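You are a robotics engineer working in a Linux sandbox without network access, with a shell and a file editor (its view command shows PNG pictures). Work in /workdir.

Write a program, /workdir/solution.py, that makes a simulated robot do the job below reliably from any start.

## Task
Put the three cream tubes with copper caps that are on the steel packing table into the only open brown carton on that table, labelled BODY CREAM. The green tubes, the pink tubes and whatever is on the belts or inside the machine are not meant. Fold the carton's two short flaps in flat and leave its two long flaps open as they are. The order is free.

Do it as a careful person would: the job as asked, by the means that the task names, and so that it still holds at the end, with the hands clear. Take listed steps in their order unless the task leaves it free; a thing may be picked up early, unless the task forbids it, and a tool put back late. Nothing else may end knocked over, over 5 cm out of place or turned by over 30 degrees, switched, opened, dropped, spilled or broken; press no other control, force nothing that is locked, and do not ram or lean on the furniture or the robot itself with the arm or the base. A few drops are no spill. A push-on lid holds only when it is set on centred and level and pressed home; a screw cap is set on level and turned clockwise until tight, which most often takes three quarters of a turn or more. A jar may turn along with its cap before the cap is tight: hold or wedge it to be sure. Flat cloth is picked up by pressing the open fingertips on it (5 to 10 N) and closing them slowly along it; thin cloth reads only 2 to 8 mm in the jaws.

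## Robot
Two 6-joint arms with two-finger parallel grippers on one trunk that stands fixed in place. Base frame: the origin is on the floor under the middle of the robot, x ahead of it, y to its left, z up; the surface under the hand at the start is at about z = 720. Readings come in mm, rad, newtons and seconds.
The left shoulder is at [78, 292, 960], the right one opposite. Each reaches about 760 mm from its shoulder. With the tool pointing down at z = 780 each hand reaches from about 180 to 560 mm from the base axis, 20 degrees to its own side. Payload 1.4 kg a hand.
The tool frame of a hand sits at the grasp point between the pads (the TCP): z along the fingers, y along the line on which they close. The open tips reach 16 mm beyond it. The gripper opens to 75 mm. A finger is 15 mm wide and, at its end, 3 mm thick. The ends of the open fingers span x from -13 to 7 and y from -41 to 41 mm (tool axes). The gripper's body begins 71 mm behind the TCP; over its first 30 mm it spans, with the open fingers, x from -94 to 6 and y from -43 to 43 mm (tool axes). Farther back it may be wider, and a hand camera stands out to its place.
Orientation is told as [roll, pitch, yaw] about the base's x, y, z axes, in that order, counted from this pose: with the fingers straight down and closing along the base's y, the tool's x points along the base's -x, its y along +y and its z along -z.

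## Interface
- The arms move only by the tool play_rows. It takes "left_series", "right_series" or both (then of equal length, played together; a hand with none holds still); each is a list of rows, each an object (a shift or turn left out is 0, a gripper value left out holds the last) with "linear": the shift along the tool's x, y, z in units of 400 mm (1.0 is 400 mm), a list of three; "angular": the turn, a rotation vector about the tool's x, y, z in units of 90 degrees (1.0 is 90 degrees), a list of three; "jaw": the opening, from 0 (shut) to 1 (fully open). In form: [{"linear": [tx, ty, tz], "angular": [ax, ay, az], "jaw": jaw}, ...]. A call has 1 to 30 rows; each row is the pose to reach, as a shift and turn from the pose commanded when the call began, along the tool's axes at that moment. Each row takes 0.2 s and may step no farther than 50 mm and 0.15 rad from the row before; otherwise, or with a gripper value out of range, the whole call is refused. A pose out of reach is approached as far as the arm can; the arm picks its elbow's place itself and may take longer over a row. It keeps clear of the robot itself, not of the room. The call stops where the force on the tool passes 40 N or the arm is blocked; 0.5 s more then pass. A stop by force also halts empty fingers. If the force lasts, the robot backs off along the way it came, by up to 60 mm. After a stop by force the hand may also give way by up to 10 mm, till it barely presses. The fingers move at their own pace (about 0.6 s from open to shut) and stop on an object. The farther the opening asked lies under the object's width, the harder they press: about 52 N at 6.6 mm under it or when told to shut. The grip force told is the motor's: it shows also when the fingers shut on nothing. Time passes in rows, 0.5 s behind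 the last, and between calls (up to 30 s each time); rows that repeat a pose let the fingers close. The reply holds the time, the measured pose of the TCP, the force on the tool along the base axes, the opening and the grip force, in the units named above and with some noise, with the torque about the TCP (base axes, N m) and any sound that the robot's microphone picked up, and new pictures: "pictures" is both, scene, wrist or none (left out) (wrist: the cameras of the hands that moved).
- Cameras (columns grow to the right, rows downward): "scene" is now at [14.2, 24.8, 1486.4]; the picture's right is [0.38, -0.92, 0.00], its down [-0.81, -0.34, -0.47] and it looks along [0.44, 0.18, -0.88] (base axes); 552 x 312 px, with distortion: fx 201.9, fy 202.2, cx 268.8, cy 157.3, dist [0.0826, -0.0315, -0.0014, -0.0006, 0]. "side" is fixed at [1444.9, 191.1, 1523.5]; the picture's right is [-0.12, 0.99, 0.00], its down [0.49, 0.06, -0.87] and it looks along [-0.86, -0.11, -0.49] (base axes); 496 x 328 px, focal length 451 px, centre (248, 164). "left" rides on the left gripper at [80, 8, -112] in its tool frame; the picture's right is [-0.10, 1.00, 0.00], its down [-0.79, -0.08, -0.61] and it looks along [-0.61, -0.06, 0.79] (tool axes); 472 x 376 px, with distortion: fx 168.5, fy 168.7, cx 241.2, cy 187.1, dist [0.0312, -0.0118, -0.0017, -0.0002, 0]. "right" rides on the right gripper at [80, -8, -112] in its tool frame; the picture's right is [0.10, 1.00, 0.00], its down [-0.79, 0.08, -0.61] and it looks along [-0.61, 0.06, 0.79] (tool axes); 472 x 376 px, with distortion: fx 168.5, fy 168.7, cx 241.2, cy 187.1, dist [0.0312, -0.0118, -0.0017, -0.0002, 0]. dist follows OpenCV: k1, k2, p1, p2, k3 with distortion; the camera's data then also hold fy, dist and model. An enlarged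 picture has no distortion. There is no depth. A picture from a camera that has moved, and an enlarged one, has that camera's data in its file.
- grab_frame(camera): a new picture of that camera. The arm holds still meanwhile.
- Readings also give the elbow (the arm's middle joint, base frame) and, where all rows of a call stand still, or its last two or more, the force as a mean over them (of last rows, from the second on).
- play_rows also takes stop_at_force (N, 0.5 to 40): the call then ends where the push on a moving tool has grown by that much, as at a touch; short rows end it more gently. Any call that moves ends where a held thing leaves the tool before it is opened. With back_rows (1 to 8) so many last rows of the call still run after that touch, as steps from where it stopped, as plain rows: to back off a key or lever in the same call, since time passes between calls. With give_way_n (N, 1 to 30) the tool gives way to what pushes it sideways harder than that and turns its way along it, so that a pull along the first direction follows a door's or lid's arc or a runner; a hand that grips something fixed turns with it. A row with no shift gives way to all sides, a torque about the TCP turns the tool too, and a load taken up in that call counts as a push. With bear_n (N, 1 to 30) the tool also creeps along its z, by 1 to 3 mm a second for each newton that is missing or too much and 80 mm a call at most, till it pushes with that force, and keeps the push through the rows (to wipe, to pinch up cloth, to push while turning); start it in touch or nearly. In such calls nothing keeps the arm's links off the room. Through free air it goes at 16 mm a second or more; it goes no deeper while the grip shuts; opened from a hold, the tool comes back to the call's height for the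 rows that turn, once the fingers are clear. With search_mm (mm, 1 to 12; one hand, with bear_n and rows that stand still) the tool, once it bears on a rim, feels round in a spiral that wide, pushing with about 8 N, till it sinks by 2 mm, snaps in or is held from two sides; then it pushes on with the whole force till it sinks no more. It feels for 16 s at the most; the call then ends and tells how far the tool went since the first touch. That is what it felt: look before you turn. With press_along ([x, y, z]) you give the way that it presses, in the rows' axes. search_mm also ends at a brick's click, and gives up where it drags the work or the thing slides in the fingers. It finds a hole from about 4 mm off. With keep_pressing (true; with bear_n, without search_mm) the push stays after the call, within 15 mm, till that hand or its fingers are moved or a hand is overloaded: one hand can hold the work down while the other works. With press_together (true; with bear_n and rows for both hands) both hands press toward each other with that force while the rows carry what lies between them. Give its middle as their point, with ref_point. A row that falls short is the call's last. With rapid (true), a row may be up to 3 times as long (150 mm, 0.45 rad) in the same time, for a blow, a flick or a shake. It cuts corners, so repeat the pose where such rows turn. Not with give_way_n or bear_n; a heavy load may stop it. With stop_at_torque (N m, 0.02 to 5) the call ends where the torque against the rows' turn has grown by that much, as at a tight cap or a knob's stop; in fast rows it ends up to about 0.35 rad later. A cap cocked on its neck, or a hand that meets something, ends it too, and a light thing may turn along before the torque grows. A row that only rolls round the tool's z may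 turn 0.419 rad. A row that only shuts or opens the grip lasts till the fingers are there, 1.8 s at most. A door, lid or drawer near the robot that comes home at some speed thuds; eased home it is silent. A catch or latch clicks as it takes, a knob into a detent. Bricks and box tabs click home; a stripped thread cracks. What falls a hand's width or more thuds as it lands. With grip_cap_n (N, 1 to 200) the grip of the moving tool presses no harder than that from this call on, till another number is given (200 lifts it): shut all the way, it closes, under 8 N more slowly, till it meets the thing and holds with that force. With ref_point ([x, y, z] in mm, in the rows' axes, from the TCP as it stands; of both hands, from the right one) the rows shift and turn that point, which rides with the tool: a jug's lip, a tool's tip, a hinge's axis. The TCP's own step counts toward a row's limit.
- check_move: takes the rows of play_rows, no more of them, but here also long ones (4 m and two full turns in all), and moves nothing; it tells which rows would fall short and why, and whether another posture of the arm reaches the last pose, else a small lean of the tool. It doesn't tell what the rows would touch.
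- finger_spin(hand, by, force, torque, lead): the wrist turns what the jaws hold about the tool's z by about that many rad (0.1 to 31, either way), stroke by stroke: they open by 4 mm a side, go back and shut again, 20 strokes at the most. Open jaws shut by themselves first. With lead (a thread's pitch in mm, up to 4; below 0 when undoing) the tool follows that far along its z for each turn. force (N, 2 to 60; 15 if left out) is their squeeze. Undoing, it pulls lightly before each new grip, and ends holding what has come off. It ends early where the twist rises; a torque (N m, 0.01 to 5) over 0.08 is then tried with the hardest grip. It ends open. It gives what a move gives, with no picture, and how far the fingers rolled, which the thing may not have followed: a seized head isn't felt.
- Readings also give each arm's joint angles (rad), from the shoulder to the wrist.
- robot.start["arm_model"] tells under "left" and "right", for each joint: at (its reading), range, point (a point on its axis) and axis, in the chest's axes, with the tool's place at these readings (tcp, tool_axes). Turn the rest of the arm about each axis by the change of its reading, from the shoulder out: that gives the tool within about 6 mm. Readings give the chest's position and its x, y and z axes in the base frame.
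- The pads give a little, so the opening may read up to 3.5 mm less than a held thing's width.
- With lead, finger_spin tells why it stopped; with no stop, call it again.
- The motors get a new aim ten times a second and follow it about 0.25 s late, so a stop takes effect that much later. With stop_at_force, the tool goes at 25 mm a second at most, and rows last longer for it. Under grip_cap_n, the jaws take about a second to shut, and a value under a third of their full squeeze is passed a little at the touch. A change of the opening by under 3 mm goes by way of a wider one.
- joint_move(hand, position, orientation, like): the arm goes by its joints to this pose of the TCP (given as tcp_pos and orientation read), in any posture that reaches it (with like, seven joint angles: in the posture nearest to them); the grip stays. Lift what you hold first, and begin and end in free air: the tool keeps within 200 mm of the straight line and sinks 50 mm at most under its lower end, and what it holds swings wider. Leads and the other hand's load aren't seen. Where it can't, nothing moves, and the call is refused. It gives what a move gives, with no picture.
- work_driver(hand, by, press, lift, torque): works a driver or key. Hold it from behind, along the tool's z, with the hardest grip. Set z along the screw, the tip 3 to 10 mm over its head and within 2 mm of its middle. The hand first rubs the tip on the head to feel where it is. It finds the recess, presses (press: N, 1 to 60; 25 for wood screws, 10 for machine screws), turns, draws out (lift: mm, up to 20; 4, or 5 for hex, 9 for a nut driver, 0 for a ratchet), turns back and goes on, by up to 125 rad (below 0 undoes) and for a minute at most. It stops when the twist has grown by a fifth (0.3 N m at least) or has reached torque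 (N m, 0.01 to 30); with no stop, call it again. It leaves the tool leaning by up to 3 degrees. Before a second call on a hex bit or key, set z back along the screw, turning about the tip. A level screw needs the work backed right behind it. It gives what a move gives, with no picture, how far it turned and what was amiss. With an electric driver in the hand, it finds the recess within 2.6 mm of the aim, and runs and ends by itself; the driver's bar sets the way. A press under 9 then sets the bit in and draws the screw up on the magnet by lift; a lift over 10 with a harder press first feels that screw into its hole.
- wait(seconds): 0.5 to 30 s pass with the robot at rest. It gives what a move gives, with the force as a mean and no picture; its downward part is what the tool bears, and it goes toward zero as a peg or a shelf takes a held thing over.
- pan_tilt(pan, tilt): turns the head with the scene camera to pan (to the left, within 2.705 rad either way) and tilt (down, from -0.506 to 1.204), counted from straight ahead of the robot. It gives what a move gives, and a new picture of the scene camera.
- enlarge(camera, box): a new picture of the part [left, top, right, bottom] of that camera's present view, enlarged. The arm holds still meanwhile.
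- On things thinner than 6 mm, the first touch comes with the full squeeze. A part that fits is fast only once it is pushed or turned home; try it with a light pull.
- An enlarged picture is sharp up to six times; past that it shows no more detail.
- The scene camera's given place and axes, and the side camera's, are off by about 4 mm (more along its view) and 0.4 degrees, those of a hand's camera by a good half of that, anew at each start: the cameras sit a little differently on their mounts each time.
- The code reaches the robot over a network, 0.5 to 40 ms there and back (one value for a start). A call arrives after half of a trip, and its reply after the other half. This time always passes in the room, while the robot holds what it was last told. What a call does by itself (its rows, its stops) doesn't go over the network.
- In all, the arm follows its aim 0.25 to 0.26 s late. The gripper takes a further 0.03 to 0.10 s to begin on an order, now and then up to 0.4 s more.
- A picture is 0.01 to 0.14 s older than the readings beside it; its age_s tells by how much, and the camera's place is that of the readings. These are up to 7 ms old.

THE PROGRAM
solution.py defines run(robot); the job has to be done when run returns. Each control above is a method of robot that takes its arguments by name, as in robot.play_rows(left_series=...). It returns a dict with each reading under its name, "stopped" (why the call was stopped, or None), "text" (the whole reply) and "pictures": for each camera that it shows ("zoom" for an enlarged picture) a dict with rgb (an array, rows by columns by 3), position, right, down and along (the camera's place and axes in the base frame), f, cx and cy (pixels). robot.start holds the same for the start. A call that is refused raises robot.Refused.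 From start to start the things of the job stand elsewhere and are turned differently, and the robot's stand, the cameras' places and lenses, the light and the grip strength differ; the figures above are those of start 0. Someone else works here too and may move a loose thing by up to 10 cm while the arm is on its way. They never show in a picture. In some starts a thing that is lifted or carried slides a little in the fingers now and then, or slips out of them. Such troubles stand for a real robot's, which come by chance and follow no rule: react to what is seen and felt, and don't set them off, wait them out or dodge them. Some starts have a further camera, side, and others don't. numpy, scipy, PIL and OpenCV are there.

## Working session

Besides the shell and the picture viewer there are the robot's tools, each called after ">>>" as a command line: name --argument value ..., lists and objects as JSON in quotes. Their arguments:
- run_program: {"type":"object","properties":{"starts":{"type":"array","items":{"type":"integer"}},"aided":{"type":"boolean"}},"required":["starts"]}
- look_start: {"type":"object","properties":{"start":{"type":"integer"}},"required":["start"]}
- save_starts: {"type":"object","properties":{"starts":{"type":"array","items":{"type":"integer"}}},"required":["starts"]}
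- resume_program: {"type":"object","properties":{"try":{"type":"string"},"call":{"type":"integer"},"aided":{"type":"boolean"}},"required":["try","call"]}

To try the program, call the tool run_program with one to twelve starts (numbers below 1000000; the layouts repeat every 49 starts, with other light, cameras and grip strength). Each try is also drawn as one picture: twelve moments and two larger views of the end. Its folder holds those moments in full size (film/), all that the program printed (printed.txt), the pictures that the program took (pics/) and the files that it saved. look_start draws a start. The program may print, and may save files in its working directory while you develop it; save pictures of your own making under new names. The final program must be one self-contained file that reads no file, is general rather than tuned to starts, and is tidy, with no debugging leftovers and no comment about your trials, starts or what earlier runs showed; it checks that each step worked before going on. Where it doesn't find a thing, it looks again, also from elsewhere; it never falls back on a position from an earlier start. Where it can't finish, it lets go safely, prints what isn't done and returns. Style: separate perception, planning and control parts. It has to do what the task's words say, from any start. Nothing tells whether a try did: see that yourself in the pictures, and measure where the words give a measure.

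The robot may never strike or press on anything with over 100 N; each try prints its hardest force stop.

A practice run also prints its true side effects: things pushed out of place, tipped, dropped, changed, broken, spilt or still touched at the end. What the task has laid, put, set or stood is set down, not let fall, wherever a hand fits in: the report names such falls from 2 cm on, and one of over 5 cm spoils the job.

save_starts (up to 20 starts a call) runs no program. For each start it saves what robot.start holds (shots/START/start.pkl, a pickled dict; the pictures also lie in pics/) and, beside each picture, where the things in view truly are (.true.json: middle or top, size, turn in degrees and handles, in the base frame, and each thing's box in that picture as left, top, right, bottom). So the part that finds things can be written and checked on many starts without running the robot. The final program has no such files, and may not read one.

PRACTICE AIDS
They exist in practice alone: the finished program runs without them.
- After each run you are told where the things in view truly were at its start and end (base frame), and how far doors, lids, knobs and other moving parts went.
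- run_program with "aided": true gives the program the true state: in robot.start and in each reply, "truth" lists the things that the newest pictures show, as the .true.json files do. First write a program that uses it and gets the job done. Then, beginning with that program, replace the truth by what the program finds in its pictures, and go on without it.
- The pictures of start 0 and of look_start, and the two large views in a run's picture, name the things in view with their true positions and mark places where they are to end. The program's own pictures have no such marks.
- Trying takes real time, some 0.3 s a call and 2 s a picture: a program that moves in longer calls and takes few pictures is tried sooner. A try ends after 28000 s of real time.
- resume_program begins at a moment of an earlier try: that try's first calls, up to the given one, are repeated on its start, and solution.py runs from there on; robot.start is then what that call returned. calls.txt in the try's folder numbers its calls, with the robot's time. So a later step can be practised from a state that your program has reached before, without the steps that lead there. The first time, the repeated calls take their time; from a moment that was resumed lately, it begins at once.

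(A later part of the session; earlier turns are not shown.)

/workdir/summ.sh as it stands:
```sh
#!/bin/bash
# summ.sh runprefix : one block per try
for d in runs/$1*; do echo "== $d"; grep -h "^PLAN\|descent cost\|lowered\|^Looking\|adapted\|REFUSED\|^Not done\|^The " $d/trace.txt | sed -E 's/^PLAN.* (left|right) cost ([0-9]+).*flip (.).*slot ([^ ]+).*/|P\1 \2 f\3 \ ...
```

>>> run_program --starts '[39,42,196,202,215,236,241,244]'

```text
start 39: the program ran to its end; ended at 330 s after 164 calls; force stops 0; side effects: none; picture: runs/024_start39/film.png
truly, at the start (base frame, mm): body cream tube middle [480.0, 354.0, 730.0], turned 0.0 degrees; cardboard carton middle [518.0, 103.0, 777.0], turned 146.0 degrees; body cream tube middle [420.0, -206.0, 730.0], turned 0.0 degrees; body cream tube middle [560.0, -206.0, 730.0], turned 0.0 degrees; left carton flap middle [612.0, 40.0, 859.0], turned to -35.0 degrees (shut 90.0, open 0.0); right carton flap middle [424.0, 166.0, 859.0], turned to -35.0 degrees (shut 90.0, open 0.0); back carton flap middle [469.0, 29.0, 862.0], turned to -35.0 degrees (shut 90.0, open 0.0); tube cap middle [420.0, -286.0, 740.0], turned 0.0 degrees; tube cap middle [387.0, 677.0, 740.0], turned 178.0 degrees; foot balm tube middle [390.0, 756.0, 730.0], turned 178.0 degrees; tube cap middle [480.0, 275.0, 740.0], turned 0.0 degrees; front carton flap middle [567.0, 177.0, 862.0], turned to -35.0 degrees (shut 90.0, open 0.0); tube cap middle [560.0, -285.0, 740.0], turned 0.0 degrees
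truly, at the end (base frame, mm): body cream tube middle [514.0, 77.0, 736.0], turned -124.0 degrees; cardboard carton middle [519.0, 105.0, 777.0], turned 146.0 degrees; body cream tube middle [539.0, 133.0, 760.0], turned -128.0 degrees; body cream tube middle [529.0, 139.0, 736.0], turned 58.0 degrees; left carton flap middle [569.0, 71.0, 833.0], turned to 88.0 degrees (shut 90.0, open 0.0); right carton flap middle [470.0, 139.0, 834.0], turned to 85.4 degrees (shut 90.0, open 0.0); lot card middle [385.0, -610.0, 721.0], turned -90.0 degrees; tube cap middle [387.0, 677.0, 740.0], turned 178.0 degrees; foot balm tube middle [390.0, 756.0, 730.0], turned 178.0 degrees; rubber stamp middle [520.0, -580.0, 759.0], turned -85.0 degrees
truly, parts that move: left carton flap turns from 90 (shut) to 0 (open) degrees: -35 at the start, -35 to 88 on the way, 88 at the end; right carton flap turns from 90 (shut) to 0 (open) degrees: -35 at the start, -74.6 to 85.5 on the way, 85.4 at the end; back carton flap turns from 90 (shut) to 0 (open) degrees: -35 at the start, -35.1 to -35 on the way, -35 at the end; front carton flap turns from 90 (shut) to 0 (open) degrees: -35 at the start, -35 to -34.7 on the way, -34.7 at the end; carton belt button slides from 0 (shut) to 4 (open) mm: -0 at the start, -0 to -0 on the way, -0 at the end; tray belt button slides from 0 (shut) to 4 (open) mm: -0 at the start, -0 to -0 on the way, -0 at the end; belt speed switch turns from -40 (shut) to 40 (open) degrees: -40 at the start, -40 to -40 on the way, -40 at the end; tube belt button slides from 0 (shut) to 4 (open) mm: -0 at the start, -0 to -0 on the way, -0 at the end
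Looking again: the carton may have been moved
Done: three tubes packed and both short flaps folded in.

start 42: the program ran to its end; ended at 253 s after 137 calls; force stops 0; side effects: none; picture: runs/024_start42/film.png
truly, at the start (base frame, mm): body cream tube middle [380.0, 354.0, 730.0], turned 0.0 degrees; cardboard carton middle [425.0, 16.0, 777.0], turned -101.0 degrees; body cream tube middle [320.0, -206.0, 730.0], turned 0.0 degrees; body cream tube middle [460.0, -206.0, 730.0], turned 0.0 degrees; left carton flap middle [447.0, 126.0, 859.0], turned to -35.0 degrees (shut 90.0, open 0.0); right carton flap middle [403.0, -95.0, 859.0], turned to -35.0 degrees (shut 90.0, open 0.0); front carton flap middle [338.0, 33.0, 862.0], turned to -35.0 degrees (shut 90.0, open 0.0); back carton flap middle [512.0, -2.0, 862.0], turned to -35.0 degrees (shut 90.0, open 0.0); tube cap middle [380.0, 275.0, 740.0], turned 0.0 degrees; tube cap middle [320.0, -286.0, 740.0], turned 0.0 degrees; tube cap middle [460.0, -285.0, 740.0], turned 0.0 degrees
truly, at the end (base frame, mm): body cream tube middle [400.0, 9.0, 736.0], turned 167.0 degrees; cardboard carton middle [425.0, 16.0, 777.0], turned -101.0 degrees; body cream tube middle [461.0, 26.0, 756.0], turned -14.0 degrees; body cream tube middle [449.0, 20.0, 736.0], turned -8.0 degrees; left carton flap middle [437.0, 75.0, 832.0], turned to 88.7 degrees (shut 90.0, open 0.0); right carton flap middle [413.0, -43.0, 832.0], turned to 88.7 degrees (shut 90.0, open 0.0); lot card middle [285.0, -610.0, 721.0], turned -90.0 degrees; tube cap middle [288.0, 677.0, 740.0], turned 178.0 degrees; rubber stamp middle [420.0, -580.0, 759.0], turned -85.0 degrees; foot balm tube middle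 [290.0, 756.0, 730.0], turned 178.0 degrees; ink pad middle [410.0, -695.0, 728.0], turned -90.0 degrees; foot balm tube middle [360.0, 754.0, 730.0], turned -6.0 degrees; tube cap middle [488.0, 679.0, 755.0], turned 90.0 degrees; carton belt button middle [580.0, -495.0, 791.0], slid to -0.0 (shut 0.0, open 4.0); tray belt button middle [580.0, -555.0, 791.0], slid to -0.0 (shut 0.0, open 4.0); tube cap middle [368.0, 833.0, 740.0], turned -6.0 degrees
truly, parts that move: left carton flap turns from 90 (shut) to 0 (open) degrees: -35 at the start, -35 to 88.8 on the way, 88.7 at the end; right carton flap turns from 90 (shut) to 0 (open) degrees: -35 at the start, -35 to 88.7 on the way, 88.7 at the end; front carton flap turns from 90 (shut) to 0 (open) degrees: -35 at the start, -35 to -34.9 on the way, -34.9 at the end; back carton flap turns from 90 (shut) to 0 (open) degrees: -35 at the start, -35 to -34.9 on the way, -34.9 at the end; carton belt button slides from 0 (shut) to 4 (open) mm: -0 at the start, -0 to -0 on the way, -0 at the end; tray belt button slides from 0 (shut) to 4 (open) mm: -0 at the start, -0 to -0 on the way, -0 at the end; belt speed switch turns from -40 (shut) to 40 (open) degrees: -40 at the start, -40 to -40 on the way, -40 at the end
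Done: three tubes packed and both short flaps folded in.

start 196: the program ran to its end; ended at 371 s after 168 calls; force stops 0; side effects: none; picture: runs/024_start196/film.png
truly, at the start (base frame, mm): body cream tube middle [430.0, 354.0, 730.0], turned 0.0 degrees; cardboard carton middle [506.0, 96.0, 777.0], turned 175.0 degrees; body cream tube middle [370.0, -207.0, 730.0], turned 0.0 degrees; body cream tube middle [510.0, -206.0, 730.0], turned 0.0 degrees; left carton flap middle [618.0, 87.0, 859.0], turned to -35.0 degrees (shut 90.0, open 0.0); right carton flap middle [394.0, 105.0, 859.0], turned to -35.0 degrees (shut 90.0, open 0.0); front carton flap middle [513.0, 184.0, 862.0], turned to -35.0 degrees (shut 90.0, open 0.0); back carton flap middle [499.0, 7.0, 862.0], turned to -35.0 degrees (shut 90.0, open 0.0); tube cap middle [430.0, 275.0, 740.0], turned 0.0 degrees; tube cap middle [370.0, -286.0, 740.0], turned 0.0 degrees; tube cap middle [510.0, -285.0, 740.0], turned 0.0 degrees
truly, at the end (base frame, mm): body cream tube middle [515.0, 60.0, 736.0], turned -91.0 degrees; cardboard carton middle [505.0, 96.0, 777.0], turned 176.0 degrees; body cream tube middle [502.0, 119.0, 736.0], turned 92.0 degrees; body cream tube middle [506.0, 102.0, 758.0], turned -92.0 degrees; left carton flap middle [565.0, 91.0, 833.0], turned to 86.9 degrees (shut 90.0, open 0.0); right carton flap middle [446.0, 100.0, 833.0], turned to 87.3 degrees (shut 90.0, open 0.0); lot card middle [335.0, -610.0, 721.0], turned -90.0 degrees; tube cap middle [338.0, 677.0, 740.0], turned 178.0 degrees; rubber stamp middle [470.0, -580.0, 759.0], turned -85.0 degrees; foot balm tube middle [340.0, 756.0, 730.0], turned 178.0 degrees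; ink pad middle [460.0, -695.0, 728.0], turned -90.0 degrees; foot balm tube middle [410.0, 754.0, 730.0], turned -6.0 degrees
truly, parts that move: left carton flap turns from 90 (shut) to 0 (open) degrees: -35 at the start, -37.4 to 86.9 on the way, 86.9 at the end; right carton flap turns from 90 (shut) to 0 (open) degrees: -35 at the start, -78.4 to 87.4 on the way, 87.3 at the end; front carton flap turns from 90 (shut) to 0 (open) degrees: -35 at the start, -35 to -34.9 on the way, -34.9 at the end; back carton flap turns from 90 (shut) to 0 (open) degrees: -35 at the start, -35 to -34.9 on the way, -34.9 at the end; carton belt button slides from 0 (shut) to 4 (open) mm: -0 at the start, -0 to -0 on the way, -0 at the end; tray belt button slides from 0 (shut) to 4 (open) mm: -0 at the start, -0 to -0 on the way, -0 at the end; belt speed switch turns from -40 (shut) to 40 (open) degrees: -40 at the start, -40 to -40 on the way, -40 at the end; tube belt button slides from 0 (shut) to 4 (open) mm: -0 at the start, -0 to -0 on the way, -0 at the end
Looking again: the tube may have been moved
Done: three tubes packed and both short flaps folded in.

start 202: the program ran to its end; ended at 294 s after 155 calls; force stops 0; side effects: none; picture: runs/024_start202/film.png
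truly, at the start (base frame, mm): body cream tube middle [580.0, 304.0, 730.0], turned 0.0 degrees; cardboard carton middle [531.0, -6.0, 777.0], turned 7.0 degrees; body cream tube middle [520.0, -257.0, 730.0], turned 0.0 degrees; body cream tube middle [660.0, -256.0, 730.0], turned 0.0 degrees; left carton flap middle [419.0, -19.0, 859.0], turned to -35.0 degrees (shut 90.0, open 0.0); right carton flap middle [643.0, 7.0, 859.0], turned to -35.0 degrees (shut 90.0, open 0.0); front carton flap middle [541.0, -94.0, 862.0], turned to -35.0 degrees (shut 90.0, open 0.0); back carton flap middle [521.0, 82.0, 862.0], turned to -35.0 degrees (shut 90.0, open 0.0); tube cap middle [488.0, 627.0, 740.0], turned 178.0 degrees; tube cap middle [520.0, -336.0, 740.0], turned 0.0 degrees; foot balm tube middle [490.0, 706.0, 730.0], turned 178.0 degrees
truly, at the end (base frame, mm): body cream tube middle [545.0, -49.0, 736.0], turned -80.0 degrees; cardboard carton middle [530.0, -5.0, 777.0], turned 7.0 degrees; body cream tube middle [536.0, 30.0, 736.0], turned -79.0 degrees; body cream tube middle [530.0, -4.0, 747.0], turned 92.0 degrees; left carton flap middle [470.0, -12.0, 833.0], turned to 88.0 degrees (shut 90.0, open 0.0); right carton flap middle [590.0, 1.0, 834.0], turned to 86.5 degrees (shut 90.0, open 0.0); tube cap middle [488.0, 627.0, 740.0], turned 178.0 degrees; lot card middle [485.0, -660.0, 721.0], turned -90.0 degrees; foot balm tube middle [490.0, 706.0, 730.0], turned 178.0 degrees
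truly, parts that move: left carton flap turns from 90 (shut) to 0 (open) degrees: -35 at the start, -80.7 to 88.2 on the way, 88 at the end; right carton flap turns from 90 (shut) to 0 (open) degrees: -35 at the start, -35 to 86.5 on the way, 86.5 at the end; front carton flap turns from 90 (shut) to 0 (open) degrees: -35 at the start, -35 to -34.9 on the way, -34.9 at the end; back carton flap turns from 90 (shut) to 0 (open) degrees: -35 at the start, -35 to -34.9 on the way, -34.9 at the end; carton belt button slides from 0 (shut) to 4 (open) mm: -0 at the start, -0 to -0 on the way, -0 at the end; tray belt button slides from 0 (shut) to 4 (open) mm: -0 at the start, -0 to -0 on the way, -0 at the end; belt speed switch turns from -40 (shut) to 40 (open) degrees: -40 at the start, -40 to -40 on the way, -40 at the end; tube belt button slides from 0 (shut) to 4 (open) mm: -0 at the start, -0 to -0 on the way, -0 at the end
Done: three tubes packed and both short flaps folded in.

start 215: the program ran to its end; ended at 401 s after 186 calls; force stops 0; side effects: none; picture: runs/024_start215/film.png
truly, at the start (base frame, mm): body cream tube middle [480.0, 404.0, 730.0], turned 0.0 degrees; cardboard carton middle [492.0, 144.0, 777.0], turned -16.0 degrees; body cream tube middle [420.0, -156.0, 730.0], turned 0.0 degrees; body cream tube middle [560.0, -156.0, 730.0], turned 0.0 degrees; left carton flap middle [384.0, 175.0, 859.0], turned to -35.0 degrees (shut 90.0, open 0.0); right carton flap middle [600.0, 113.0, 859.0], turned to -35.0 degrees (shut 90.0, open 0.0); tube cap middle [420.0, -236.0, 740.0], turned 0.0 degrees; tube cap middle [560.0, -235.0, 740.0], turned 0.0 degrees; rubber stamp middle [520.0, -530.0, 759.0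], turned -85.0 degrees; lot card middle [385.0, -560.0, 721.0], turned -90.0 degrees; front carton flap middle [468.0, 59.0, 862.0], turned to -35.0 degrees (shut 90.0, open 0.0); tube cap middle [387.0, 727.0, 740.0], turned 178.0 degrees; ink pad middle [510.0, -645.0, 728.0], turned -90.0 degrees; belt speed switch middle [761.0, -475.0, 800.0], turned to -40.0 degrees (shut -40.0, open 40.0); tube cap middle [480.0, 325.0, 740.0], turned 0.0 degrees; back carton flap middle [516.0, 229.0, 862.0], turned to -35.0 degrees (shut 90.0, open 0.0)
truly, at the end (base frame, mm): body cream tube middle [512.0, 178.0, 736.0], turned -108.0 degrees; cardboard carton middle [492.0, 144.0, 777.0], turned -16.0 degrees; body cream tube middle [482.0, 126.0, 736.0], turned 73.0 degrees; body cream tube middle [516.0, 170.0, 756.0], turned -103.0 degrees; left carton flap middle [434.0, 161.0, 832.0], turned to 88.4 degrees (shut 90.0, open 0.0); right carton flap middle [549.0, 128.0, 833.0], turned to 86.6 degrees (shut 90.0, open 0.0); lot card middle [385.0, -560.0, 721.0], turned -90.0 degrees; tube cap middle [387.0, 727.0, 740.0], turned 178.0 degrees; rubber stamp middle [520.0, -530.0, 759.0], turned -85.0 degrees; ink pad middle [510.0, -645.0, 728.0], turned -90.0 degrees; foot balm tube middle [390.0, 806.0, 730.0], turned 178.0 degrees
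truly, parts that move: left carton flap turns from 90 (shut) to 0 (open) degrees: -35 at the start, -78.3 to 88.5 on the way, 88.4 at the end; right carton flap turns from 90 (shut) to 0 (open) degrees: -35 at the start, -35 to 86.6 on the way, 86.6 at the end; front carton flap turns from 90 (shut) to 0 (open) degrees: -35 at the start, -35 to -34.9 on the way, -34.9 at the end; belt speed switch turns from -40 (shut) to 40 (open) degrees: -40 at the start, -40 to -40 on the way, -40 at the end; back carton flap turns from 90 (shut) to 0 (open) degrees: -35 at the start, -35 to -34.9 on the way, -34.9 at the end; carton belt button slides from 0 (shut) to 4 (open) mm: -0 at the start, -0 to -0 on the way, -0 at the end; tray belt button slides from 0 (shut) to 4 (open) mm: -0 at the start, -0 to -0 on the way, -0 at the end; tube belt button slides from 0 (shut) to 4 (open) mm: -0 at the start, -0 to -0 on the way, -0 at the end
Looking again: the tube slipped out of the right hand
Looking again: the right arm stopped: stopped in row 3 (right hand): the held thing left the tool; the commanded pose is now the measured one
Looking again: the carton is not where it was
Looking again: the right arm could not reach a pose
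Done: three tubes packed and both short flaps folded in.

start 236: the program ran to its end; ended at 325 s after 159 calls; force stops 0; side effects: none; picture: runs/024_start236/film.png
truly, at the start (base frame, mm): body cream tube middle [380.0, 304.0, 730.0], turned 0.0 degrees; cardboard carton middle [480.0, -17.0, 777.0], turned -179.0 degrees; body cream tube middle [320.0, -256.0, 730.0], turned 0.0 degrees; body cream tube middle [460.0, -256.0, 730.0], turned 0.0 degrees; left carton flap middle [593.0, -14.0, 859.0], turned to -35.0 degrees (shut 90.0, open 0.0); right carton flap middle [367.0, -20.0, 859.0], turned to -35.0 degrees (shut 90.0, open 0.0); back carton flap middle [482.0, -106.0, 862.0], turned to -35.0 degrees (shut 90.0, open 0.0); front carton flap middle [478.0, 72.0, 862.0], turned to -35.0 degrees (shut 90.0, open 0.0); tube cap middle [320.0, -336.0, 740.0], turned 0.0 degrees; tube cap middle [380.0, 225.0, 740.0], turned 0.0 degrees; tube cap middle [460.0, -335.0, 740.0], turned 0.0 degrees
truly, at the end (base frame, mm): body cream tube middle [494.0, -47.0, 736.0], turned -87.0 degrees; cardboard carton middle [480.0, -17.0, 777.0], turned -178.0 degrees; body cream tube middle [479.0, -10.0, 758.0], turned 87.0 degrees; body cream tube middle [489.0, 12.0, 736.0], turned -89.0 degrees; left carton flap middle [540.0, -16.0, 834.0], turned to 86.2 degrees (shut 90.0, open 0.0); right carton flap middle [420.0, -19.0, 834.0], turned to 85.5 degrees (shut 90.0, open 0.0); tube cap middle [288.0, 627.0, 740.0], turned 178.0 degrees; lot card middle [285.0, -660.0, 721.0], turned -90.0 degrees; foot balm tube middle [290.0, 706.0, 730.0], turned 178.0 degrees; rubber stamp middle [420.0, -630.0, 759.0], turned -85.0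 degrees; foot balm tube middle [360.0, 704.0, 730.0], turned -6.0 degrees; tube cap middle [488.0, 629.0, 755.0], turned 90.0 degrees; ink pad middle [410.0, -745.0, 728.0], turned -90.0 degrees; tube cap middle [368.0, 783.0, 740.0], turned -6.0 degrees; carton belt button middle [580.0, -545.0, 791.0], slid to -0.0 (shut 0.0, open 4.0); tube cap middle [489.0, 730.0, 755.0], turned 90.0 degrees
truly, parts that move: left carton flap turns from 90 (shut) to 0 (open) degrees: -35 at the start, -35 to 86.2 on the way, 86.2 at the end; right carton flap turns from 90 (shut) to 0 (open) degrees: -35 at the start, -78.7 to 85.7 on the way, 85.5 at the end; back carton flap turns from 90 (shut) to 0 (open) degrees: -35 at the start, -35 to -34.9 on the way, -34.9 at the end; front carton flap turns from 90 (shut) to 0 (open) degrees: -35 at the start, -35 to -34.9 on the way, -34.9 at the end; carton belt button slides from 0 (shut) to 4 (open) mm: -0 at the start, -0 to -0 on the way, -0 at the end; tray belt button slides from 0 (shut) to 4 (open) mm: -0 at the start, -0 to -0 on the way, -0 at the end; belt speed switch turns from -40 (shut) to 40 (open) degrees: -40 at the start, -40 to -40 on the way, -40 at the end; front carton flap turns from 90 (shut) to 0 (open) degrees: -34.9 at the start, -34.9 to -34.9 on the way, -34.9 at the end
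Done: three tubes packed and both short flaps folded in.

start 241: the program ran to its end; ended at 311 s after 165 calls; force stops 0; side effects: none; picture: runs/024_start241/film.png
truly, at the start (base frame, mm): body cream tube middle [480.0, 404.0, 730.0], turned 0.0 degrees; cardboard carton middle [475.0, 86.0, 777.0], turned -179.0 degrees; body cream tube middle [420.0, -157.0, 730.0], turned 0.0 degrees; body cream tube middle [560.0, -156.0, 730.0], turned 0.0 degrees; left carton flap middle [588.0, 88.0, 859.0], turned to -35.0 degrees (shut 90.0, open 0.0); right carton flap middle [362.0, 83.0, 859.0], turned to -35.0 degrees (shut 90.0, open 0.0); back carton flap middle [477.0, -3.0, 862.0], turned to -35.0 degrees (shut 90.0, open 0.0); tube cap middle [420.0, -236.0, 740.0], turned 0.0 degrees; front carton flap middle [473.0, 175.0, 862.0], turned to -35.0 degrees (shut 90.0, open 0.0); tube cap middle [480.0, 325.0, 740.0], turned 0.0 degrees; tube cap middle [388.0, 727.0, 740.0], turned 178.0 degrees; tube cap middle [560.0, -235.0, 740.0], turned 0.0 degrees
truly, at the end (base frame, mm): body cream tube middle [487.0, 41.0, 736.0], turned -85.0 degrees; cardboard carton middle [475.0, 86.0, 777.0], turned -179.0 degrees; body cream tube middle [482.0, 130.0, 736.0], turned -92.0 degrees; body cream tube middle [488.0, 85.0, 746.0], turned -89.0 degrees; left carton flap middle [535.0, 87.0, 833.0], turned to 87.7 degrees (shut 90.0, open 0.0); right carton flap middle [415.0, 84.0, 834.0], turned to 86.4 degrees (shut 90.0, open 0.0); lot card middle [385.0, -560.0, 721.0], turned -90.0 degrees; tube cap middle [388.0, 727.0, 740.0], turned 178.0 degrees; rubber stamp middle [520.0, -530.0, 759.0], turned -85.0 degrees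; ink pad middle [510.0, -645.0, 728.0], turned -90.0 degrees; foot balm tube middle [390.0, 806.0, 730.0], turned 178.0 degrees
truly, parts that move: left carton flap turns from 90 (shut) to 0 (open) degrees: -35 at the start, -35 to 87.7 on the way, 87.7 at the end; right carton flap turns from 90 (shut) to 0 (open) degrees: -35 at the start, -78.2 to 86.6 on the way, 86.4 at the end; back carton flap turns from 90 (shut) to 0 (open) degrees: -35 at the start, -35 to -34.9 on the way, -34.9 at the end; front carton flap turns from 90 (shut) to 0 (open) degrees: -35 at the start, -35 to -34.9 on the way, -34.9 at the end; carton belt button slides from 0 (shut) to 4 (open) mm: -0 at the start, -0 to -0 on the way, -0 at the end; tray belt button slides from 0 (shut) to 4 (open) mm: -0 at the start, -0 to -0 on the way, -0 at the end; belt speed switch turns from -40 (shut) to 40 (open) degrees: -40 at the start, -40 to -40 on the way, -40 at the end; tube belt button slides from 0 (shut) to 4 (open) mm: -0 at the start, -0 to -0 on the way, -0 at the end
Done: three tubes packed and both short flaps folded in.

start 244: the program ran to its end; ended at 345 s after 177 calls; force stops 0; side effects: none; picture: runs/024_start244/film.png
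truly, at the start (base frame, mm): body cream tube middle [580.0, 304.0, 730.0], turned 0.0 degrees; cardboard carton middle [532.0, 39.0, 777.0], turned 8.0 degrees; body cream tube middle [520.0, -257.0, 730.0], turned 0.0 degrees; body cream tube middle [660.0, -256.0, 730.0], turned 0.0 degrees; left carton flap middle [420.0, 23.0, 859.0], turned to -35.0 degrees (shut 90.0, open 0.0); right carton flap middle [644.0, 55.0, 859.0], turned to -35.0 degrees (shut 90.0, open 0.0); front carton flap middle [545.0, -49.0, 862.0], turned to -35.0 degrees (shut 90.0, open 0.0); tube cap middle [488.0, 627.0, 740.0], turned 178.0 degrees; back carton flap middle [519.0, 127.0, 862.0], turned to -35.0 degrees (shut 90.0, open 0.0); foot balm tube middle [490.0, 706.0, 730.0], turned 178.0 degrees
truly, at the end (base frame, mm): body cream tube middle [544.0, 13.0, 736.0], turned -80.0 degrees; cardboard carton middle [531.0, 42.0, 777.0], turned 8.0 degrees; body cream tube middle [534.0, 64.0, 736.0], turned -75.0 degrees; body cream tube middle [546.0, 49.0, 756.0], turned -75.0 degrees; left carton flap middle [472.0, 34.0, 833.0], turned to 87.4 degrees (shut 90.0, open 0.0); right carton flap middle [591.0, 50.0, 834.0], turned to 85.9 degrees (shut 90.0, open 0.0); tube cap middle [488.0, 627.0, 740.0], turned 178.0 degrees; lot card middle [485.0, -660.0, 721.0], turned -90.0 degrees; foot balm tube middle [490.0, 706.0, 730.0], turned 178.0 degrees
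truly, parts that move: left carton flap turns from 90 (shut) to 0 (open) degrees: -35 at the start, -78.6 to 87.5 on the way, 87.4 at the end; right carton flap turns from 90 (shut) to 0 (open) degrees: -35 at the start, -35 to 85.9 on the way, 85.9 at the end; front carton flap turns from 90 (shut) to 0 (open) degrees: -35 at the start, -35 to -30.3 on the way, -30.3 at the end; back carton flap turns from 90 (shut) to 0 (open) degrees: -35 at the start, -35 to -34.9 on the way, -34.9 at the end; carton belt button slides from 0 (shut) to 4 (open) mm: -0 at the start, -0 to -0 on the way, -0 at the end; tray belt button slides from 0 (shut) to 4 (open) mm: -0 at the start, -0 to -0 on the way, -0 at the end; belt speed switch turns from -40 (shut) to 40 (open) degrees: -40 at the start, -40 to -40 on the way, -40 at the end; tube belt button slides from 0 (shut) to 4 (open) mm: -0 at the start, -0 to -0 on the way, -0 at the end
Looking again: the tube slipped out of the right hand
Done: three tubes packed and both short flaps folded in.
```

```bash
cd /workdir; ./summ.sh 024; grep -n "Looking" runs/024_start215/trace.txt
```

```text
== runs/024_start196
|Pleft 22 fF -34/0/1 d14 d14 d15 z744.7 |Pleft 109 fT 34/0/0 |Pleft 109 fT 34/0/0 |Pleft 63 fT 34/0/0 |S0 |Pleft 64 fT 34/0/0 |Pleft 64 fT 34/0/0 Looking again: the tube may have been moved |Pleft 64 fT 34/0/0 |Pleft 64 fT 34/0/0 d26 d27 d27 z749.5 |Pright 16 fF 0/31/1 d7 d7 d7 z775.4 |S12 |S117 
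== runs/024_start202
|Pleft 109 fF 34/0/1 |Pleft 110 fF 34/0/1 |Pleft 11 fF -34/0/1 |S0 |Pleft 8 fF -34/0/1 d5 d9 d10 z742.1 |Pright 12 fF 34/0/1 d13 d7 d7 z742. |Pright 22 fT 0/17/0 d10 d10 d9 z801. |S12 |S175 
== runs/024_start215
|Pright 12 fF 34/0/0 Looking again: the tube slipped out of the right hand Looking again: the right arm stopped: stopped in row 3 (right hand): the held thing left the tool; the commanded pose is now the measured one |Pright 45 fT 34/0/1 |Pleft 7 fF 34/0/1 |Pleft 6 fF 34/0/1 |S0 |Pleft 6 fF 34/0/1 d9 d9 d9 z741.8 |Pleft 55 fT -34/0/0 |Pleft 55 fT -34/0/0 d29 d30 d29 z751.3 |Pright 21 fF 34/35/1 d19 d18 d18 z773.7 |S13 |S94 Looking again: the carton is not where it was Looking again: the right arm could not reach a pose |S2 
== runs/024_start236
|Pright 19 fF 34/0/1 d24 d16 d16 z743.2 |Pleft 59 fT -34/0/0 |Pleft 50 fT -34/0/0 |Pleft 4 fF -34/0/1 |S0 |Pleft 5 fF -34/0/1 d4 d3 d4 z742.3 |Pright 2 fT 0/19/0 d1 d1 d1 z767.7 |S14 |S58 
== runs/024_start241
|Pleft 33 fT 34/0/0 |Pleft 23 fT -34/0/0 |Pleft 4 fF -34/0/1 |S0 |Pleft 4 fF -34/0/1 d4 d4 d4 z745.8 |Pright 11 fF 34/0/1 d9 d8 d8 z745.4 |Pright 5 fF 0/24/1 d4 d4 d4 z769.5 |S13 |S61 
== runs/024_start244
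|Pleft 86 fT -34/0/0 |Pleft 146 fF -34/0/1 |Pleft 6 fF -34/0/1 |S0 |Pleft 7 fF -34/0/1 d6 d6 d7 z741.1 |Pright 45 fF 34/0/1 |Pright 45 fF 34/0/1 d23 d23 d23 z751.5 |Pright 28 fF 0/31/1 Looking again: the tube slipped out of the right hand |Pright 24 fF 0/31/1 d8 d7 d6 z769. |S11 |S128 
== runs/024_start39
|Pright 10 fF 34/0/0 d8 d6 d6 z744.4 |Pleft 70 fT -34/0/0 |Pleft 69 fF -34/0/1 |Pleft 10 fF -34/0/1 |S0 |Pleft 14 fF -34/0/1 d9 d9 d9 z745.2 |Pright 6 fF 34/21/1 d3 Looking again: the carton may have been moved d106 d70 d49 d17 d3 d3 d3 d3 z775.6 |S11 |S11 
== runs/024_start42
|Pright 11 fF -34/0/1 d13 d13 d14 z746.3 |Pleft 21 fF 34/0/0 d22 d23 d23 z773.7 |Pright 12 fF -34/35/1 d12 d13 d13 z770.8 |S2 |S3 
23:Looking again: the tube slipped out of the right hand
25:Looking again: the right arm stopped: stopped in row 3 (right hand): the held thing left the tool; the commanded pose is now the measured one
210:Looking again: the carton is not where it was
212:Looking again: the right arm could not reach a pose
```

View /workdir/runs/024_start215/film.png

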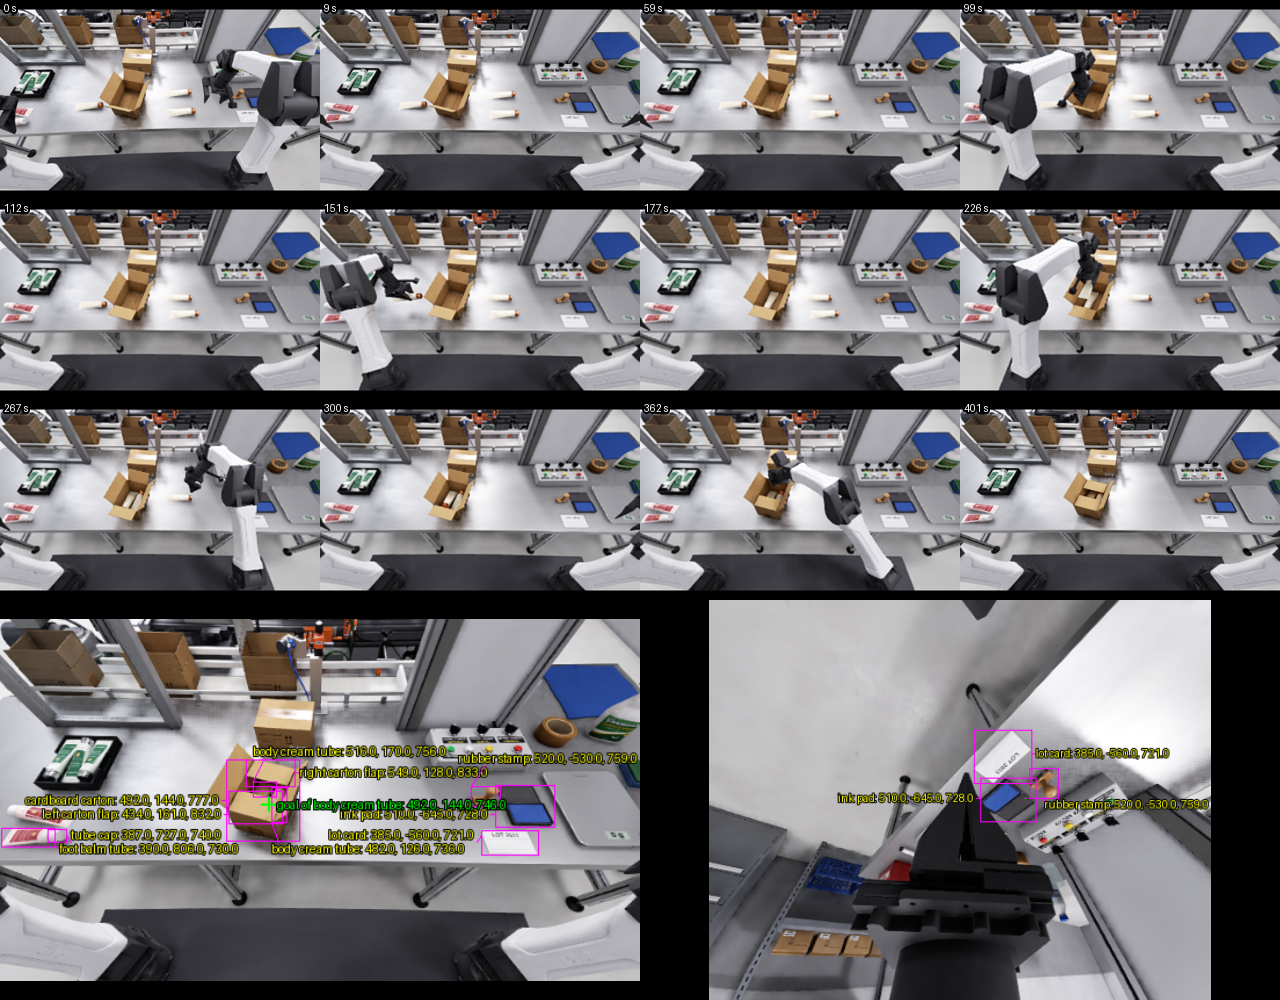

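```bash
cd /workdir; sed -n '14,30p;186,240p' runs/024_start215/trace.txt | cut -c1-200; echo; grep -n "lowered" -B14 -A8 runs/024_start202/trace.txt | tail -32 | cut -c1-200
```

```text
PLAN flaps [-37.8 -36.1] right cost 12 tube [ 560.2 -160.7] flip False place 40 pitch -19 tilt 11 slot 34/0/0 (22.6s)
      travel right t=44.3 p=[ 552.1 -187.   839.8] lag=[-1.2  1.1 -6.3] o=60.0  
   #3 tube [ 560.2 -160.7] -89.8 bias [-2.9 -0.2 -5.7  4.9  0.9 -5.7] sup 0.86/77 
      pick right t=46.0 p=[ 557.6 -192.4  784.6] lag=[-1.6 -2.6 -7.1] o=60.0  
   #4 tube [ 560.4 -160.5] -89.9 bias [-3.4 -1.3 -6.9  5.1  1.4 -4.8] sup 0.83/55 
      pick right t=47.7 p=[ 559.  -199.4  744.9] lag=[ -1.   -4.1 -11.8] o=60.0  
      settle_on right t=48.4 p=[ 559.  -199.4  744.9] lag=[ -0.4  -5.6 -14.7] o=60.2  
      pick right t=49.8 p=[ 560.6 -200.4  743.3] lag=[ -2.   -4.6 -13.1] o=40.5  
      withdraw right t=51.7 p=[ 548.5 -187.2  823.4] lag=[ 2.5  1.6 10.2] o=41.2  ['heard: thud']
Looking again: the tube slipped out of the right hand
      travel right t=52.9 p=[ 549.3 -189.2  848.5] lag=[0. 0. 0.] o=0.1 stopped in row 3 (right hand): the held thing left the tool; the commanded pose is now the measured one 
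Looking again: the right arm stopped: stopped in row 3 (right hand): the held thing left the tool; the commanded pose is now the measured one
      travel right t=58.9 p=[ 197.9 -523.2 1012.3] lag=[-1.3  1.9  0.8] o=0.1  
   #6 carton [489.1 146.4] -15.7 flaps [-38.8 -36.1 -37.1 -35.5] +-[2.6 0.7] bias [0. 0. 0. 0. 0. 0.] sup 0.87/163 
   #6 tube [ 537.9 -138. ] -95.2 bias [0. 0. 0. 0. 0. 0.] sup 0.87/68 
   #6 tube [ 418.8 -161.6] -89.8 bias [0. 0. 0. 0. 0. 0.] sup 0.88/66 
   #6 tube [475.4 402.1] -88.9 bias [0. 0. 0. 0. 0. 0.] sup 0.91/76 
      push_flap left t=327.9 p=[412.6 169.7 892.4] lag=[ 2.1  0.3 -0.5] o=0.0  
   #43 carton [489.4 146.6] -15.7 flaps [-39.3  23.3 -36.1 -35.4] +-[1.5 1.8] bias [-4.8 -4.5  5.6 -1.6 -4.6  2.6] sup 0.86/117 
      push_flap left t=330.9 p=[440.2 163.1 867.2] lag=[ 0.8 -0.2 -2.5] o=0.0  
   #44 carton [489.4 146.6] -15.7 flaps [-39.   67.3 -36.4 -35.5] +-[1.5 5.2] bias [-4.6 -4.4  3.4 -0.8 -5.1  2.6] sup 0.85/100 
      push_flap left t=332.1 p=[444.6 162.1 854.8] lag=[ 0.5 -0.2 -2.4] o=0.0  
   #45 carton [489.4 146.6] -15.7 flaps [-38.9  78.1 -36.3 -35.5] +-[1.4 4. ] bias [-4.2 -4.5  2.3 -0.4 -5.1  2.7] sup 0.86/94 
      push_flap left t=333.1 p=[446.5 161.9 848. ] lag=[ 0.4 -0.4 -2.1] o=0.0  
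   #46 carton [489.4 146.6] -15.7 flaps [-38.9  84.6 -36.5 -35.6] +-[1.4 3.2] bias [-4.1 -4.6  2.1 -0.1 -5.2  2.6] sup 0.86/90 
      push_flap left t=334.1 p=[447.3 161.5 845.9] lag=[ 0.1 -0.2 -2.7] o=0.0  
   #47 carton [489.4 146.6] -15.7 flaps [-38.9  87.6 -36.4 -35.5] +-[1.4 2.9] bias [-4.1 -4.5  2.  -0.3 -5.2  2.6] sup 0.86/90 
      withdraw left t=335.9 p=[442.5 163.7 899.2] lag=[ 1.2 -1.5  6.9] o=0.0  
      travel left t=341.9 p=[ 195.1  514.9 1020.7] lag=[0.8 0.6 1.3] o=0.0  
   #49 carton [488.7 146.7] -15.7 flaps [-40.2  88.2 -36.5 -35.6] +-[2.7 1.5] bias [0. 0. 0. 0. 0. 0.] sup 0.89/164 
SURVEY carton [488.7 146.7] -15.7 flaps [-40.2  88.2 -36.5 -35.6] loose [] packed [(23, 0, 1), (-18, 11, 0), (36, 35, 1)] (2.4s)
SWINGPLAN side 0 to 90 right cost 88 (1.7s)
SWINGPLAN side 0 to 90 right cost 88 (1.4s)
      swing right t=349.0 p=[ 200.5 -520.8 1018.7] lag=[-0.5  0.8  1.3] o=0.0  
      travel right t=355.4 p=[628.4  28.5 904.2] lag=[ -2.4   1.7 -10. ] o=0.0  
   #50 carton [488.8 146.7] -15.7 flaps [-36.6  88.3 -36.3 -34.7] +-[1.5 1.6] bias [-12.   -1.8   9.4   4.7   0.9   3.5] sup 0.86/103 
   adapted cost 94 
      swing right t=358.3 p=[634.4  66.7 885.9] lag=[-0.3  0.5 -7.3] o=0.0  
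   #51 carton [488.8 146.8] -15.7 flaps [-35.6  88.4 -36.4 -35.5] +-[1.8 1.4] bias [-12.4  -3.    8.7   3.8   0.7   4.7] sup 0.75/88 
      push_flap right t=362.4 p=[559.   93.9 890.1] lag=[-1.4  1.   8.2] o=0.0  
   #52 carton [488.7 146.8] -15.7 flaps [ 28.3  88.  -36.5 -35.4] +-[2.  1.3] bias [-11.8  -5.4   7.2   3.5   1.4   3.9] sup 0.50/118 
Looking again: the carton is not where it was
      withdraw right t=364.7 p=[565.8  88.6 898.8] lag=[0. 0. 0.] o=0.0  ['right hand out of reach, approached as far as the arm can: row 4 (row 4: the arm is stretched; short by 8.0 mm and 0.0 rad)']
Looking again: the right arm could not reach a pose
      travel right t=372.7 p=[ 195.1 -528.1 1016. ] lag=[-7.5  5.1 12.7] o=0.0  
   #54 carton [488. 147.] -15.8 flaps [ 27.2  87.8 -36.4 -35.4] +-[0.8 1.5] bias [0. 0. 0. 0. 0. 0.] sup 0.83/162 
SURVEY carton [488. 147.] -15.8 flaps [ 27.2  87.8 -36.4 -35.4] loose [] packed [(23, 0, 1), (-18, 11, 0), (36, 35, 1)] (2.4s)
SWINGPLAN side 0 to 90 left cost 1 (1.1s)
SWINGPLAN side 0 to 90 left cost 1 
      swing left t=378.4 p=[ 199.7  520.  1019.9] lag=[0.3 0.  0.1] o=0.0  
      travel left t=383.2 p=[557.4 126.2 947.1] lag=[ 1.3 -0.7 -6.4] o=0.0  
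   #55 carton [488. 147.] -15.8 flaps [ 30.   88.1 -36.3 -35.2] +-[1.2 1.5] bias [-4.2  1.  -1.3 -0.9 -5.5  2.3] sup 0.76/111 
   adapted cost 2 
      swing left t=385.6 p=[565.4 124.3 908.4] lag=[-0.5 -0.  -7. ] o=0.0  
   #56 carton [488. 147.] -15.8 flaps [ 29.9  87.9 -36.3 -35.2] +-[0.9 1.4] bias [-4.4  0.5 -1.4 -0.9 -5.4  2.4] sup 0.80/98 
      push_flap left t=388.8 p=[530.1 132.6 867. ] lag=[-1.2  1.7  0.2] o=0.0  
   #57 carton [488. 147.] -15.8 flaps [ 67.   88.3 -36.2 -35.5] +-[1.2 1.3] bias [-4.1  0.6 -3.  -0.4 -6.5  2.2] sup 0.86/84 
      push_flap left t=390.4 p=[527.4 135.4 860.9] lag=[-1.9  0.  -6.8] o=0.0  
   #58 carton [488. 147.] -15.8 flaps [ 72.7  88.4 -36.2 -35.4] +-[1.4 1.3] bias [-4.4  0.2 -2.9 -0.1 -6.9  2.2] sup 0.86/86 
      push_flap left t=392.1 p=[525.  134.6 852.4] lag=[-1.9  1.  -7. ] o=0.0  
   #59 carton [488.  146.9] -15.8 flaps [ 82.1  88.3 -36.2 -35.5] +-[1.8 1.3] bias [-4.1  1.  -3.2 -0.1 -6.7  2.2] sup 0.87/86 
      push_flap left t=392.9 p=[524.1 135.5 847.1] lag=[-1.1  1.  -6.2] o=0.0  
   #60 carton [488. 147.] -15.8 flaps [ 87.6  88.5 -36.1 -35.9] +-[2.2 1.3] bias [-3.8  1.4 -4.   0.3 -6.5  2.4] sup 0.88/82 
      withdraw left t=394.8 p=[525.  135.3 900.6] lag=[ 2.6 -0.7  7.2] o=0.0  
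      travel left t=399.7 p=[ 196.3  522.3 1013.3] lag=[-0.1 -0.9  2.7] o=0.0  
   #62 carton [488.4 146.9] -15.8 flaps [ 87.1  88.1 -36.6 -35.4] +-[1.2 1.5] bias [0. 0. 0. 0. 0. 0.] sup 0.88/161 
SURVEY carton [488.4 146.9] -15.8 flaps [ 87.1  88.1 -36.6 -35.4] loose [] packed [(23, 0, 1), (-18, 11, 0), (36, 35, 1)] (2.0s)
Done: three tubes packed and both short flaps folded in.

110-      let_go right t=173.2 p=[489.3  16.4 755.9] lag=[-1.7 -1.9 -5.9] o=51.7  
111-      withdraw right t=176.4 p=[479.4  15.1 930.4] lag=[0.1 2.  7.6] o=51.7  
112-   #23 carton [529.4  -1.3] 7.0 flaps [-38.  -82.3 -38.  -36.4] +-[1.7 1.6] bias [-2.4 -9.1  0.1  1.6  6.6 -3.1] sup 0.89/110 
113-   filling 0.54 
114-      travel right t=182.4 p=[ 200.7 -531.3 1018.1] lag=[-3.1  2.2  2. ] o=51.7  
115-   #25 carton [529.6  -1.5] 7.0 flaps [-38.4 -82.7 -37.5 -37.2] +-[3.5 1.2] bias [0. 0. 0. 0. 0. 0.] sup 0.92/156 
116-   #25 tube [ 661.7 -257.5] -89.8 bias [0. 0. 0. 0. 0. 0.] sup 0.90/66 
117-   #25 tube [ 654.1 -189.3] 102.0 bias [0. 0. 0. 0. 0. 0.] sup 0.68/45 
--
129-   descent cost 10 rest [-4.7  9.5 41.5] 
130-      travel right t=205.9 p=[553.7 -10.4 960.3] lag=[-1.   5.1 -2.3] o=39.8  
131-   #29 held d=[ 0.5  0.9  0.3 -0.3  0.6 -0.2] tip [43.2  2.7 -8. ] sup 0.86/37 
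132-   #29 carton [529.6  -1.5] 7.0 flaps [-38.4 -82.7 -37.6 -36.9] +-[1.7 1.7] bias [-6.5 -8.9 -0.4  2.4  5.9 -2.4] sup 0.93/55 
133-   descent cost 10 rest [-6.1  9.6 41.8] 
134-      place right t=209.1 p=[563.   -6.4 884.8] lag=[1.6 4.6 0.8] o=39.8  
135-   #30 held d=[-0.2  0.4 -0.3 -0.4  0.5 -0.4] tip [43.1  2.4 -8.4] sup 0.92/40 
136-   #30 carton [529.6  -1.5] 7.0 flaps [-38.3 -82.7 -37.2 -37.2] +-[1.7 1.7] bias [-5.3 -8.9 -0.9  2.   6.1 -2.4] sup 0.88/54 
137-   descent cost 9 rest [-4.8  9.1 41.3] 
138-      lower right t=210.4 p=[562.8   0.2 867.6] lag=[ 1.8  2.9 -1.1] o=39.8  
139-      lower right t=211.3 p=[564.3   2.2 849.5] lag=[ 0.3  2.7 -2.9] o=39.8  
140-      lower right t=212.2 p=[563.7   2.9 836.7] lag=[ 0.9  3.2 -2.8] o=39.8  
141-      lower right t=213.2 p=[562.7   3.1 825.9] lag=[1.9 3.7 0. ] o=39.5  
142-      lower right t=213.9 p=[563.2   4.5 825. ] lag=[ 1.4  3.1 -7. ] o=39.5  
143:   lowered: tube at [524.    6.7 801. ] 
144-      let_go right t=214.8 p=[563.5   6.2 824.9] lag=[ 1.1  1.4 -6.9] o=50.3  ['heard: thud']
145-      withdraw right t=217.0 p=[556.7  -6.4 950.1] lag=[ 0.  -1.7  6.8] o=50.3  
146-   #31 carton [529.6  -1.5] 7.0 flaps [-38.3 -82.7 -35.9 -36.9] +-[1.7 1.7] bias [-5.4 -7.3 -2.7  3.   7.  -1.6] sup 0.93/92 
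147-   filling 0.82 
148-      travel right t=223.2 p=[ 196.2 -529.3 1016.8] lag=[-1.6  2.   0.5] o=50.3  
149-   #33 carton [529.6  -1.5] 6.9 flaps [-38.7 -82.7 -37.4 -37.2] +-[3.5 1.2] bias [0. 0. 0. 0. 0. 0.] sup 0.92/156 
150-SURVEY carton [529.6  -1.5] 6.9 flaps [-38.7 -82.7 -37.4 -37.2] loose [] packed [(-27, 0, 1), (29, 0, 1), (9, 19, 0)] (2.1s)
151-SWINGPLAN side 0 to 90 left cost 159 (1.4s)
```

```bash
cd /workdir; head -50 p1.py; echo ------; head -50 p2.py; echo -----; cat dev_x1.py | head -40; echo ----; cat t8.py | head -50
```

```text
from pt import *
ims=[]
for run in('012_start0','012_start21'):
  for i,(e,c,seen,tubes) in enumerate(truths(run)):
    if e['tag'] not in('carton','hover','entry','flap','after'): continue
    v=mkview(e); t=time.time()
    if e.get('hold'): v.hide((Pose(*e['tool'])@Pose(*e['hold'])).outward(Tube.surface()),6)
    if e['tool']: k,f=fit_carton(v,c,HAND,0.5,np.radians(3),36)
    else: k,f=fit_carton(v,c,np.zeros(6),8,np.radians(4),20)
    print(run,i,e['tag'],e['side'],f.x[:8].round(1),np.degrees(f.x[8:]).round(1),seen*1,np.degrees(c.flaps[:2]).round(),round(f.support,2),f.count,round(time.time()-t,2))
    if run=='012_start0' and i in(2,15,27,58,66,70): ims.append(draw(e,v,CartonModel.outline(v,c,f.x),f.x,text=str(i)))
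mont(ims,2,scale=0.9)
------
from pt import *
ims=[]
for run in('012_start0','012_start21'):
  for i,(e,c,seen,tubes) in enumerate(truths(run)):
    v=mkview(e); t=time.time()
    if e['tag']=='survey':
        cs=carton_candidates(v,np.full(4,Carton.OPEN)); t1=time.time()-t
        print(run,i,'cand',[(int(k.x-c.x),int(k.y-c.y),int(np.degrees(wrap(2*(k.heading-c.heading))/2))) for k in cs],round(t1,2))
        t=time.time(); ts=tube_candidates(v,c); print('   tubes',[(k.p[:2].round().tolist(),int(np.degrees(k.heading())),round(float(k.score),2)) for k in ts],round(time.time()-t,2))
        for k in ts:
            k2,f=fit_lying_tube(v,k,np.zeros(6),6,9); print('      ',k2.p[:2].round(),np.degrees(k2.heading()).round(1),round(f.support,2),f.count)
    if e['tag'] in('far','near','gripped') and tubes:
        T=min(tubes,key=lambda t:np.linalg.norm(t.p-e['tool'][0]))
        k,f=fit_lying_tube(v,T,HAND,0.5,36)
        print(run,i,e['tag'],e['side'],f.x[:6].round(1),f.error[:6].round(1),round(f.support,2),f.count,round(time.time()-t,2), 'hold',(Pose(*e['tool']).moved(f.x[:6]).inverse()@k).p.round(1))
        if (run,i) in[('012_start0',j) for j in(12,33,35,41)]+[('012_start21',j) for j in(3,4)]: ims.append(draw(e,v,TubeModel.outline(v,lambda x:Pose.stack([k]*len(x)),f.x),f.x,4,text=str(i))[200:1100,600:1350])
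    if e['tag'] in('gripped','held','hover','entry'):
        h,f=fit_held_tube(v,Pose(*e['hold']))
        L=h.inward(np.array([[2,0,16.]]))[0]
        print(run,i,e['tag'],e['side'],'HELD',f.x[6:].round(1),f.error[6:].round(1),round(f.support,2),f.count,'tip in tube',L.round(1))
mont(ims,3,scale=0.85)
-----
def run(robot):
    def go(d,jaw=None,n=1,pic=True,**o):
        rows=[{'linear':list(np.array(d)*(i+1)/n/400),**({'jaw':jaw} if jaw is not None else {})} for i in range(n)]
        r=robot.play_rows(right_series=rows,**({'pictures':'wrist'} if pic else {}),**o)
        print(r['right_tcp_pos'],r['right_opening'],r['right_grip_force'],r['right_wrist_force'],r['stopped'],[(t['name'],t['centre']) for t in r.get('truth',[]) if ('tube' in t['name']) and t['centre'][0]<400 and t['centre'][1]<0])
    go([0,0,0],0,grip_cap_n=200)
    for k in range(5): go([0,0,-12],n=2)
    for k in range(1): go([0,0,60],n=6,jaw=0.8)
    go([-20,0,10],n=3); go([0,0,0],0,grip_cap_n=25)
    for k in range(4): go([0,0,-15],n=2)
----
from t5 import *
for s in [int(a) for a in sys.argv[1:]]:
    carton,tubes,K=layout(s); out=[]
    for side in(0,1):
        c=carton.with_flap(1-side,np.pi/2) 
        P={a:Planner(K[a],np.zeros(6),Scene(c,[])) for a in K}
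        w,a=min(((P[a].swing(side,np.pi/2),a) for a in K),key=lambda p:p[0].cost)
        def d(P,w):
            tool,so,_=P.flap_contact(side,w.way,w.angles,w.orientations,w.offset); hp=P._hand(tool,0); sp=P.kinematics._solve(tool.moved(-P.bias))[1]
            return f"c={w.cost:.0f} so={np.degrees(so).max():.0f} clr={min(round(P.carton.side_distance(k,hp).min()) for k in range(4) if k!=side)} span={sp.max():.0f}/{sp[-1]:.0f}"
        away=unit((c.pose.p-K[a].base)*[1,1,0]); Q=Planner(K[a],np.r_[-11*away+[0,0,-4],0,0,0],Scene(c,[])); w2=Q.adapt_swing(w)
        out.append(f"{a[0]} {d(P[a],w)} -> {d(Q,w2)} turn {np.degrees(np.linalg.norm(turn_of(w2.orientations[0]@w.orientations[0].T))):.0f}")
    print(s,' | '.join(out),flush=True)
```

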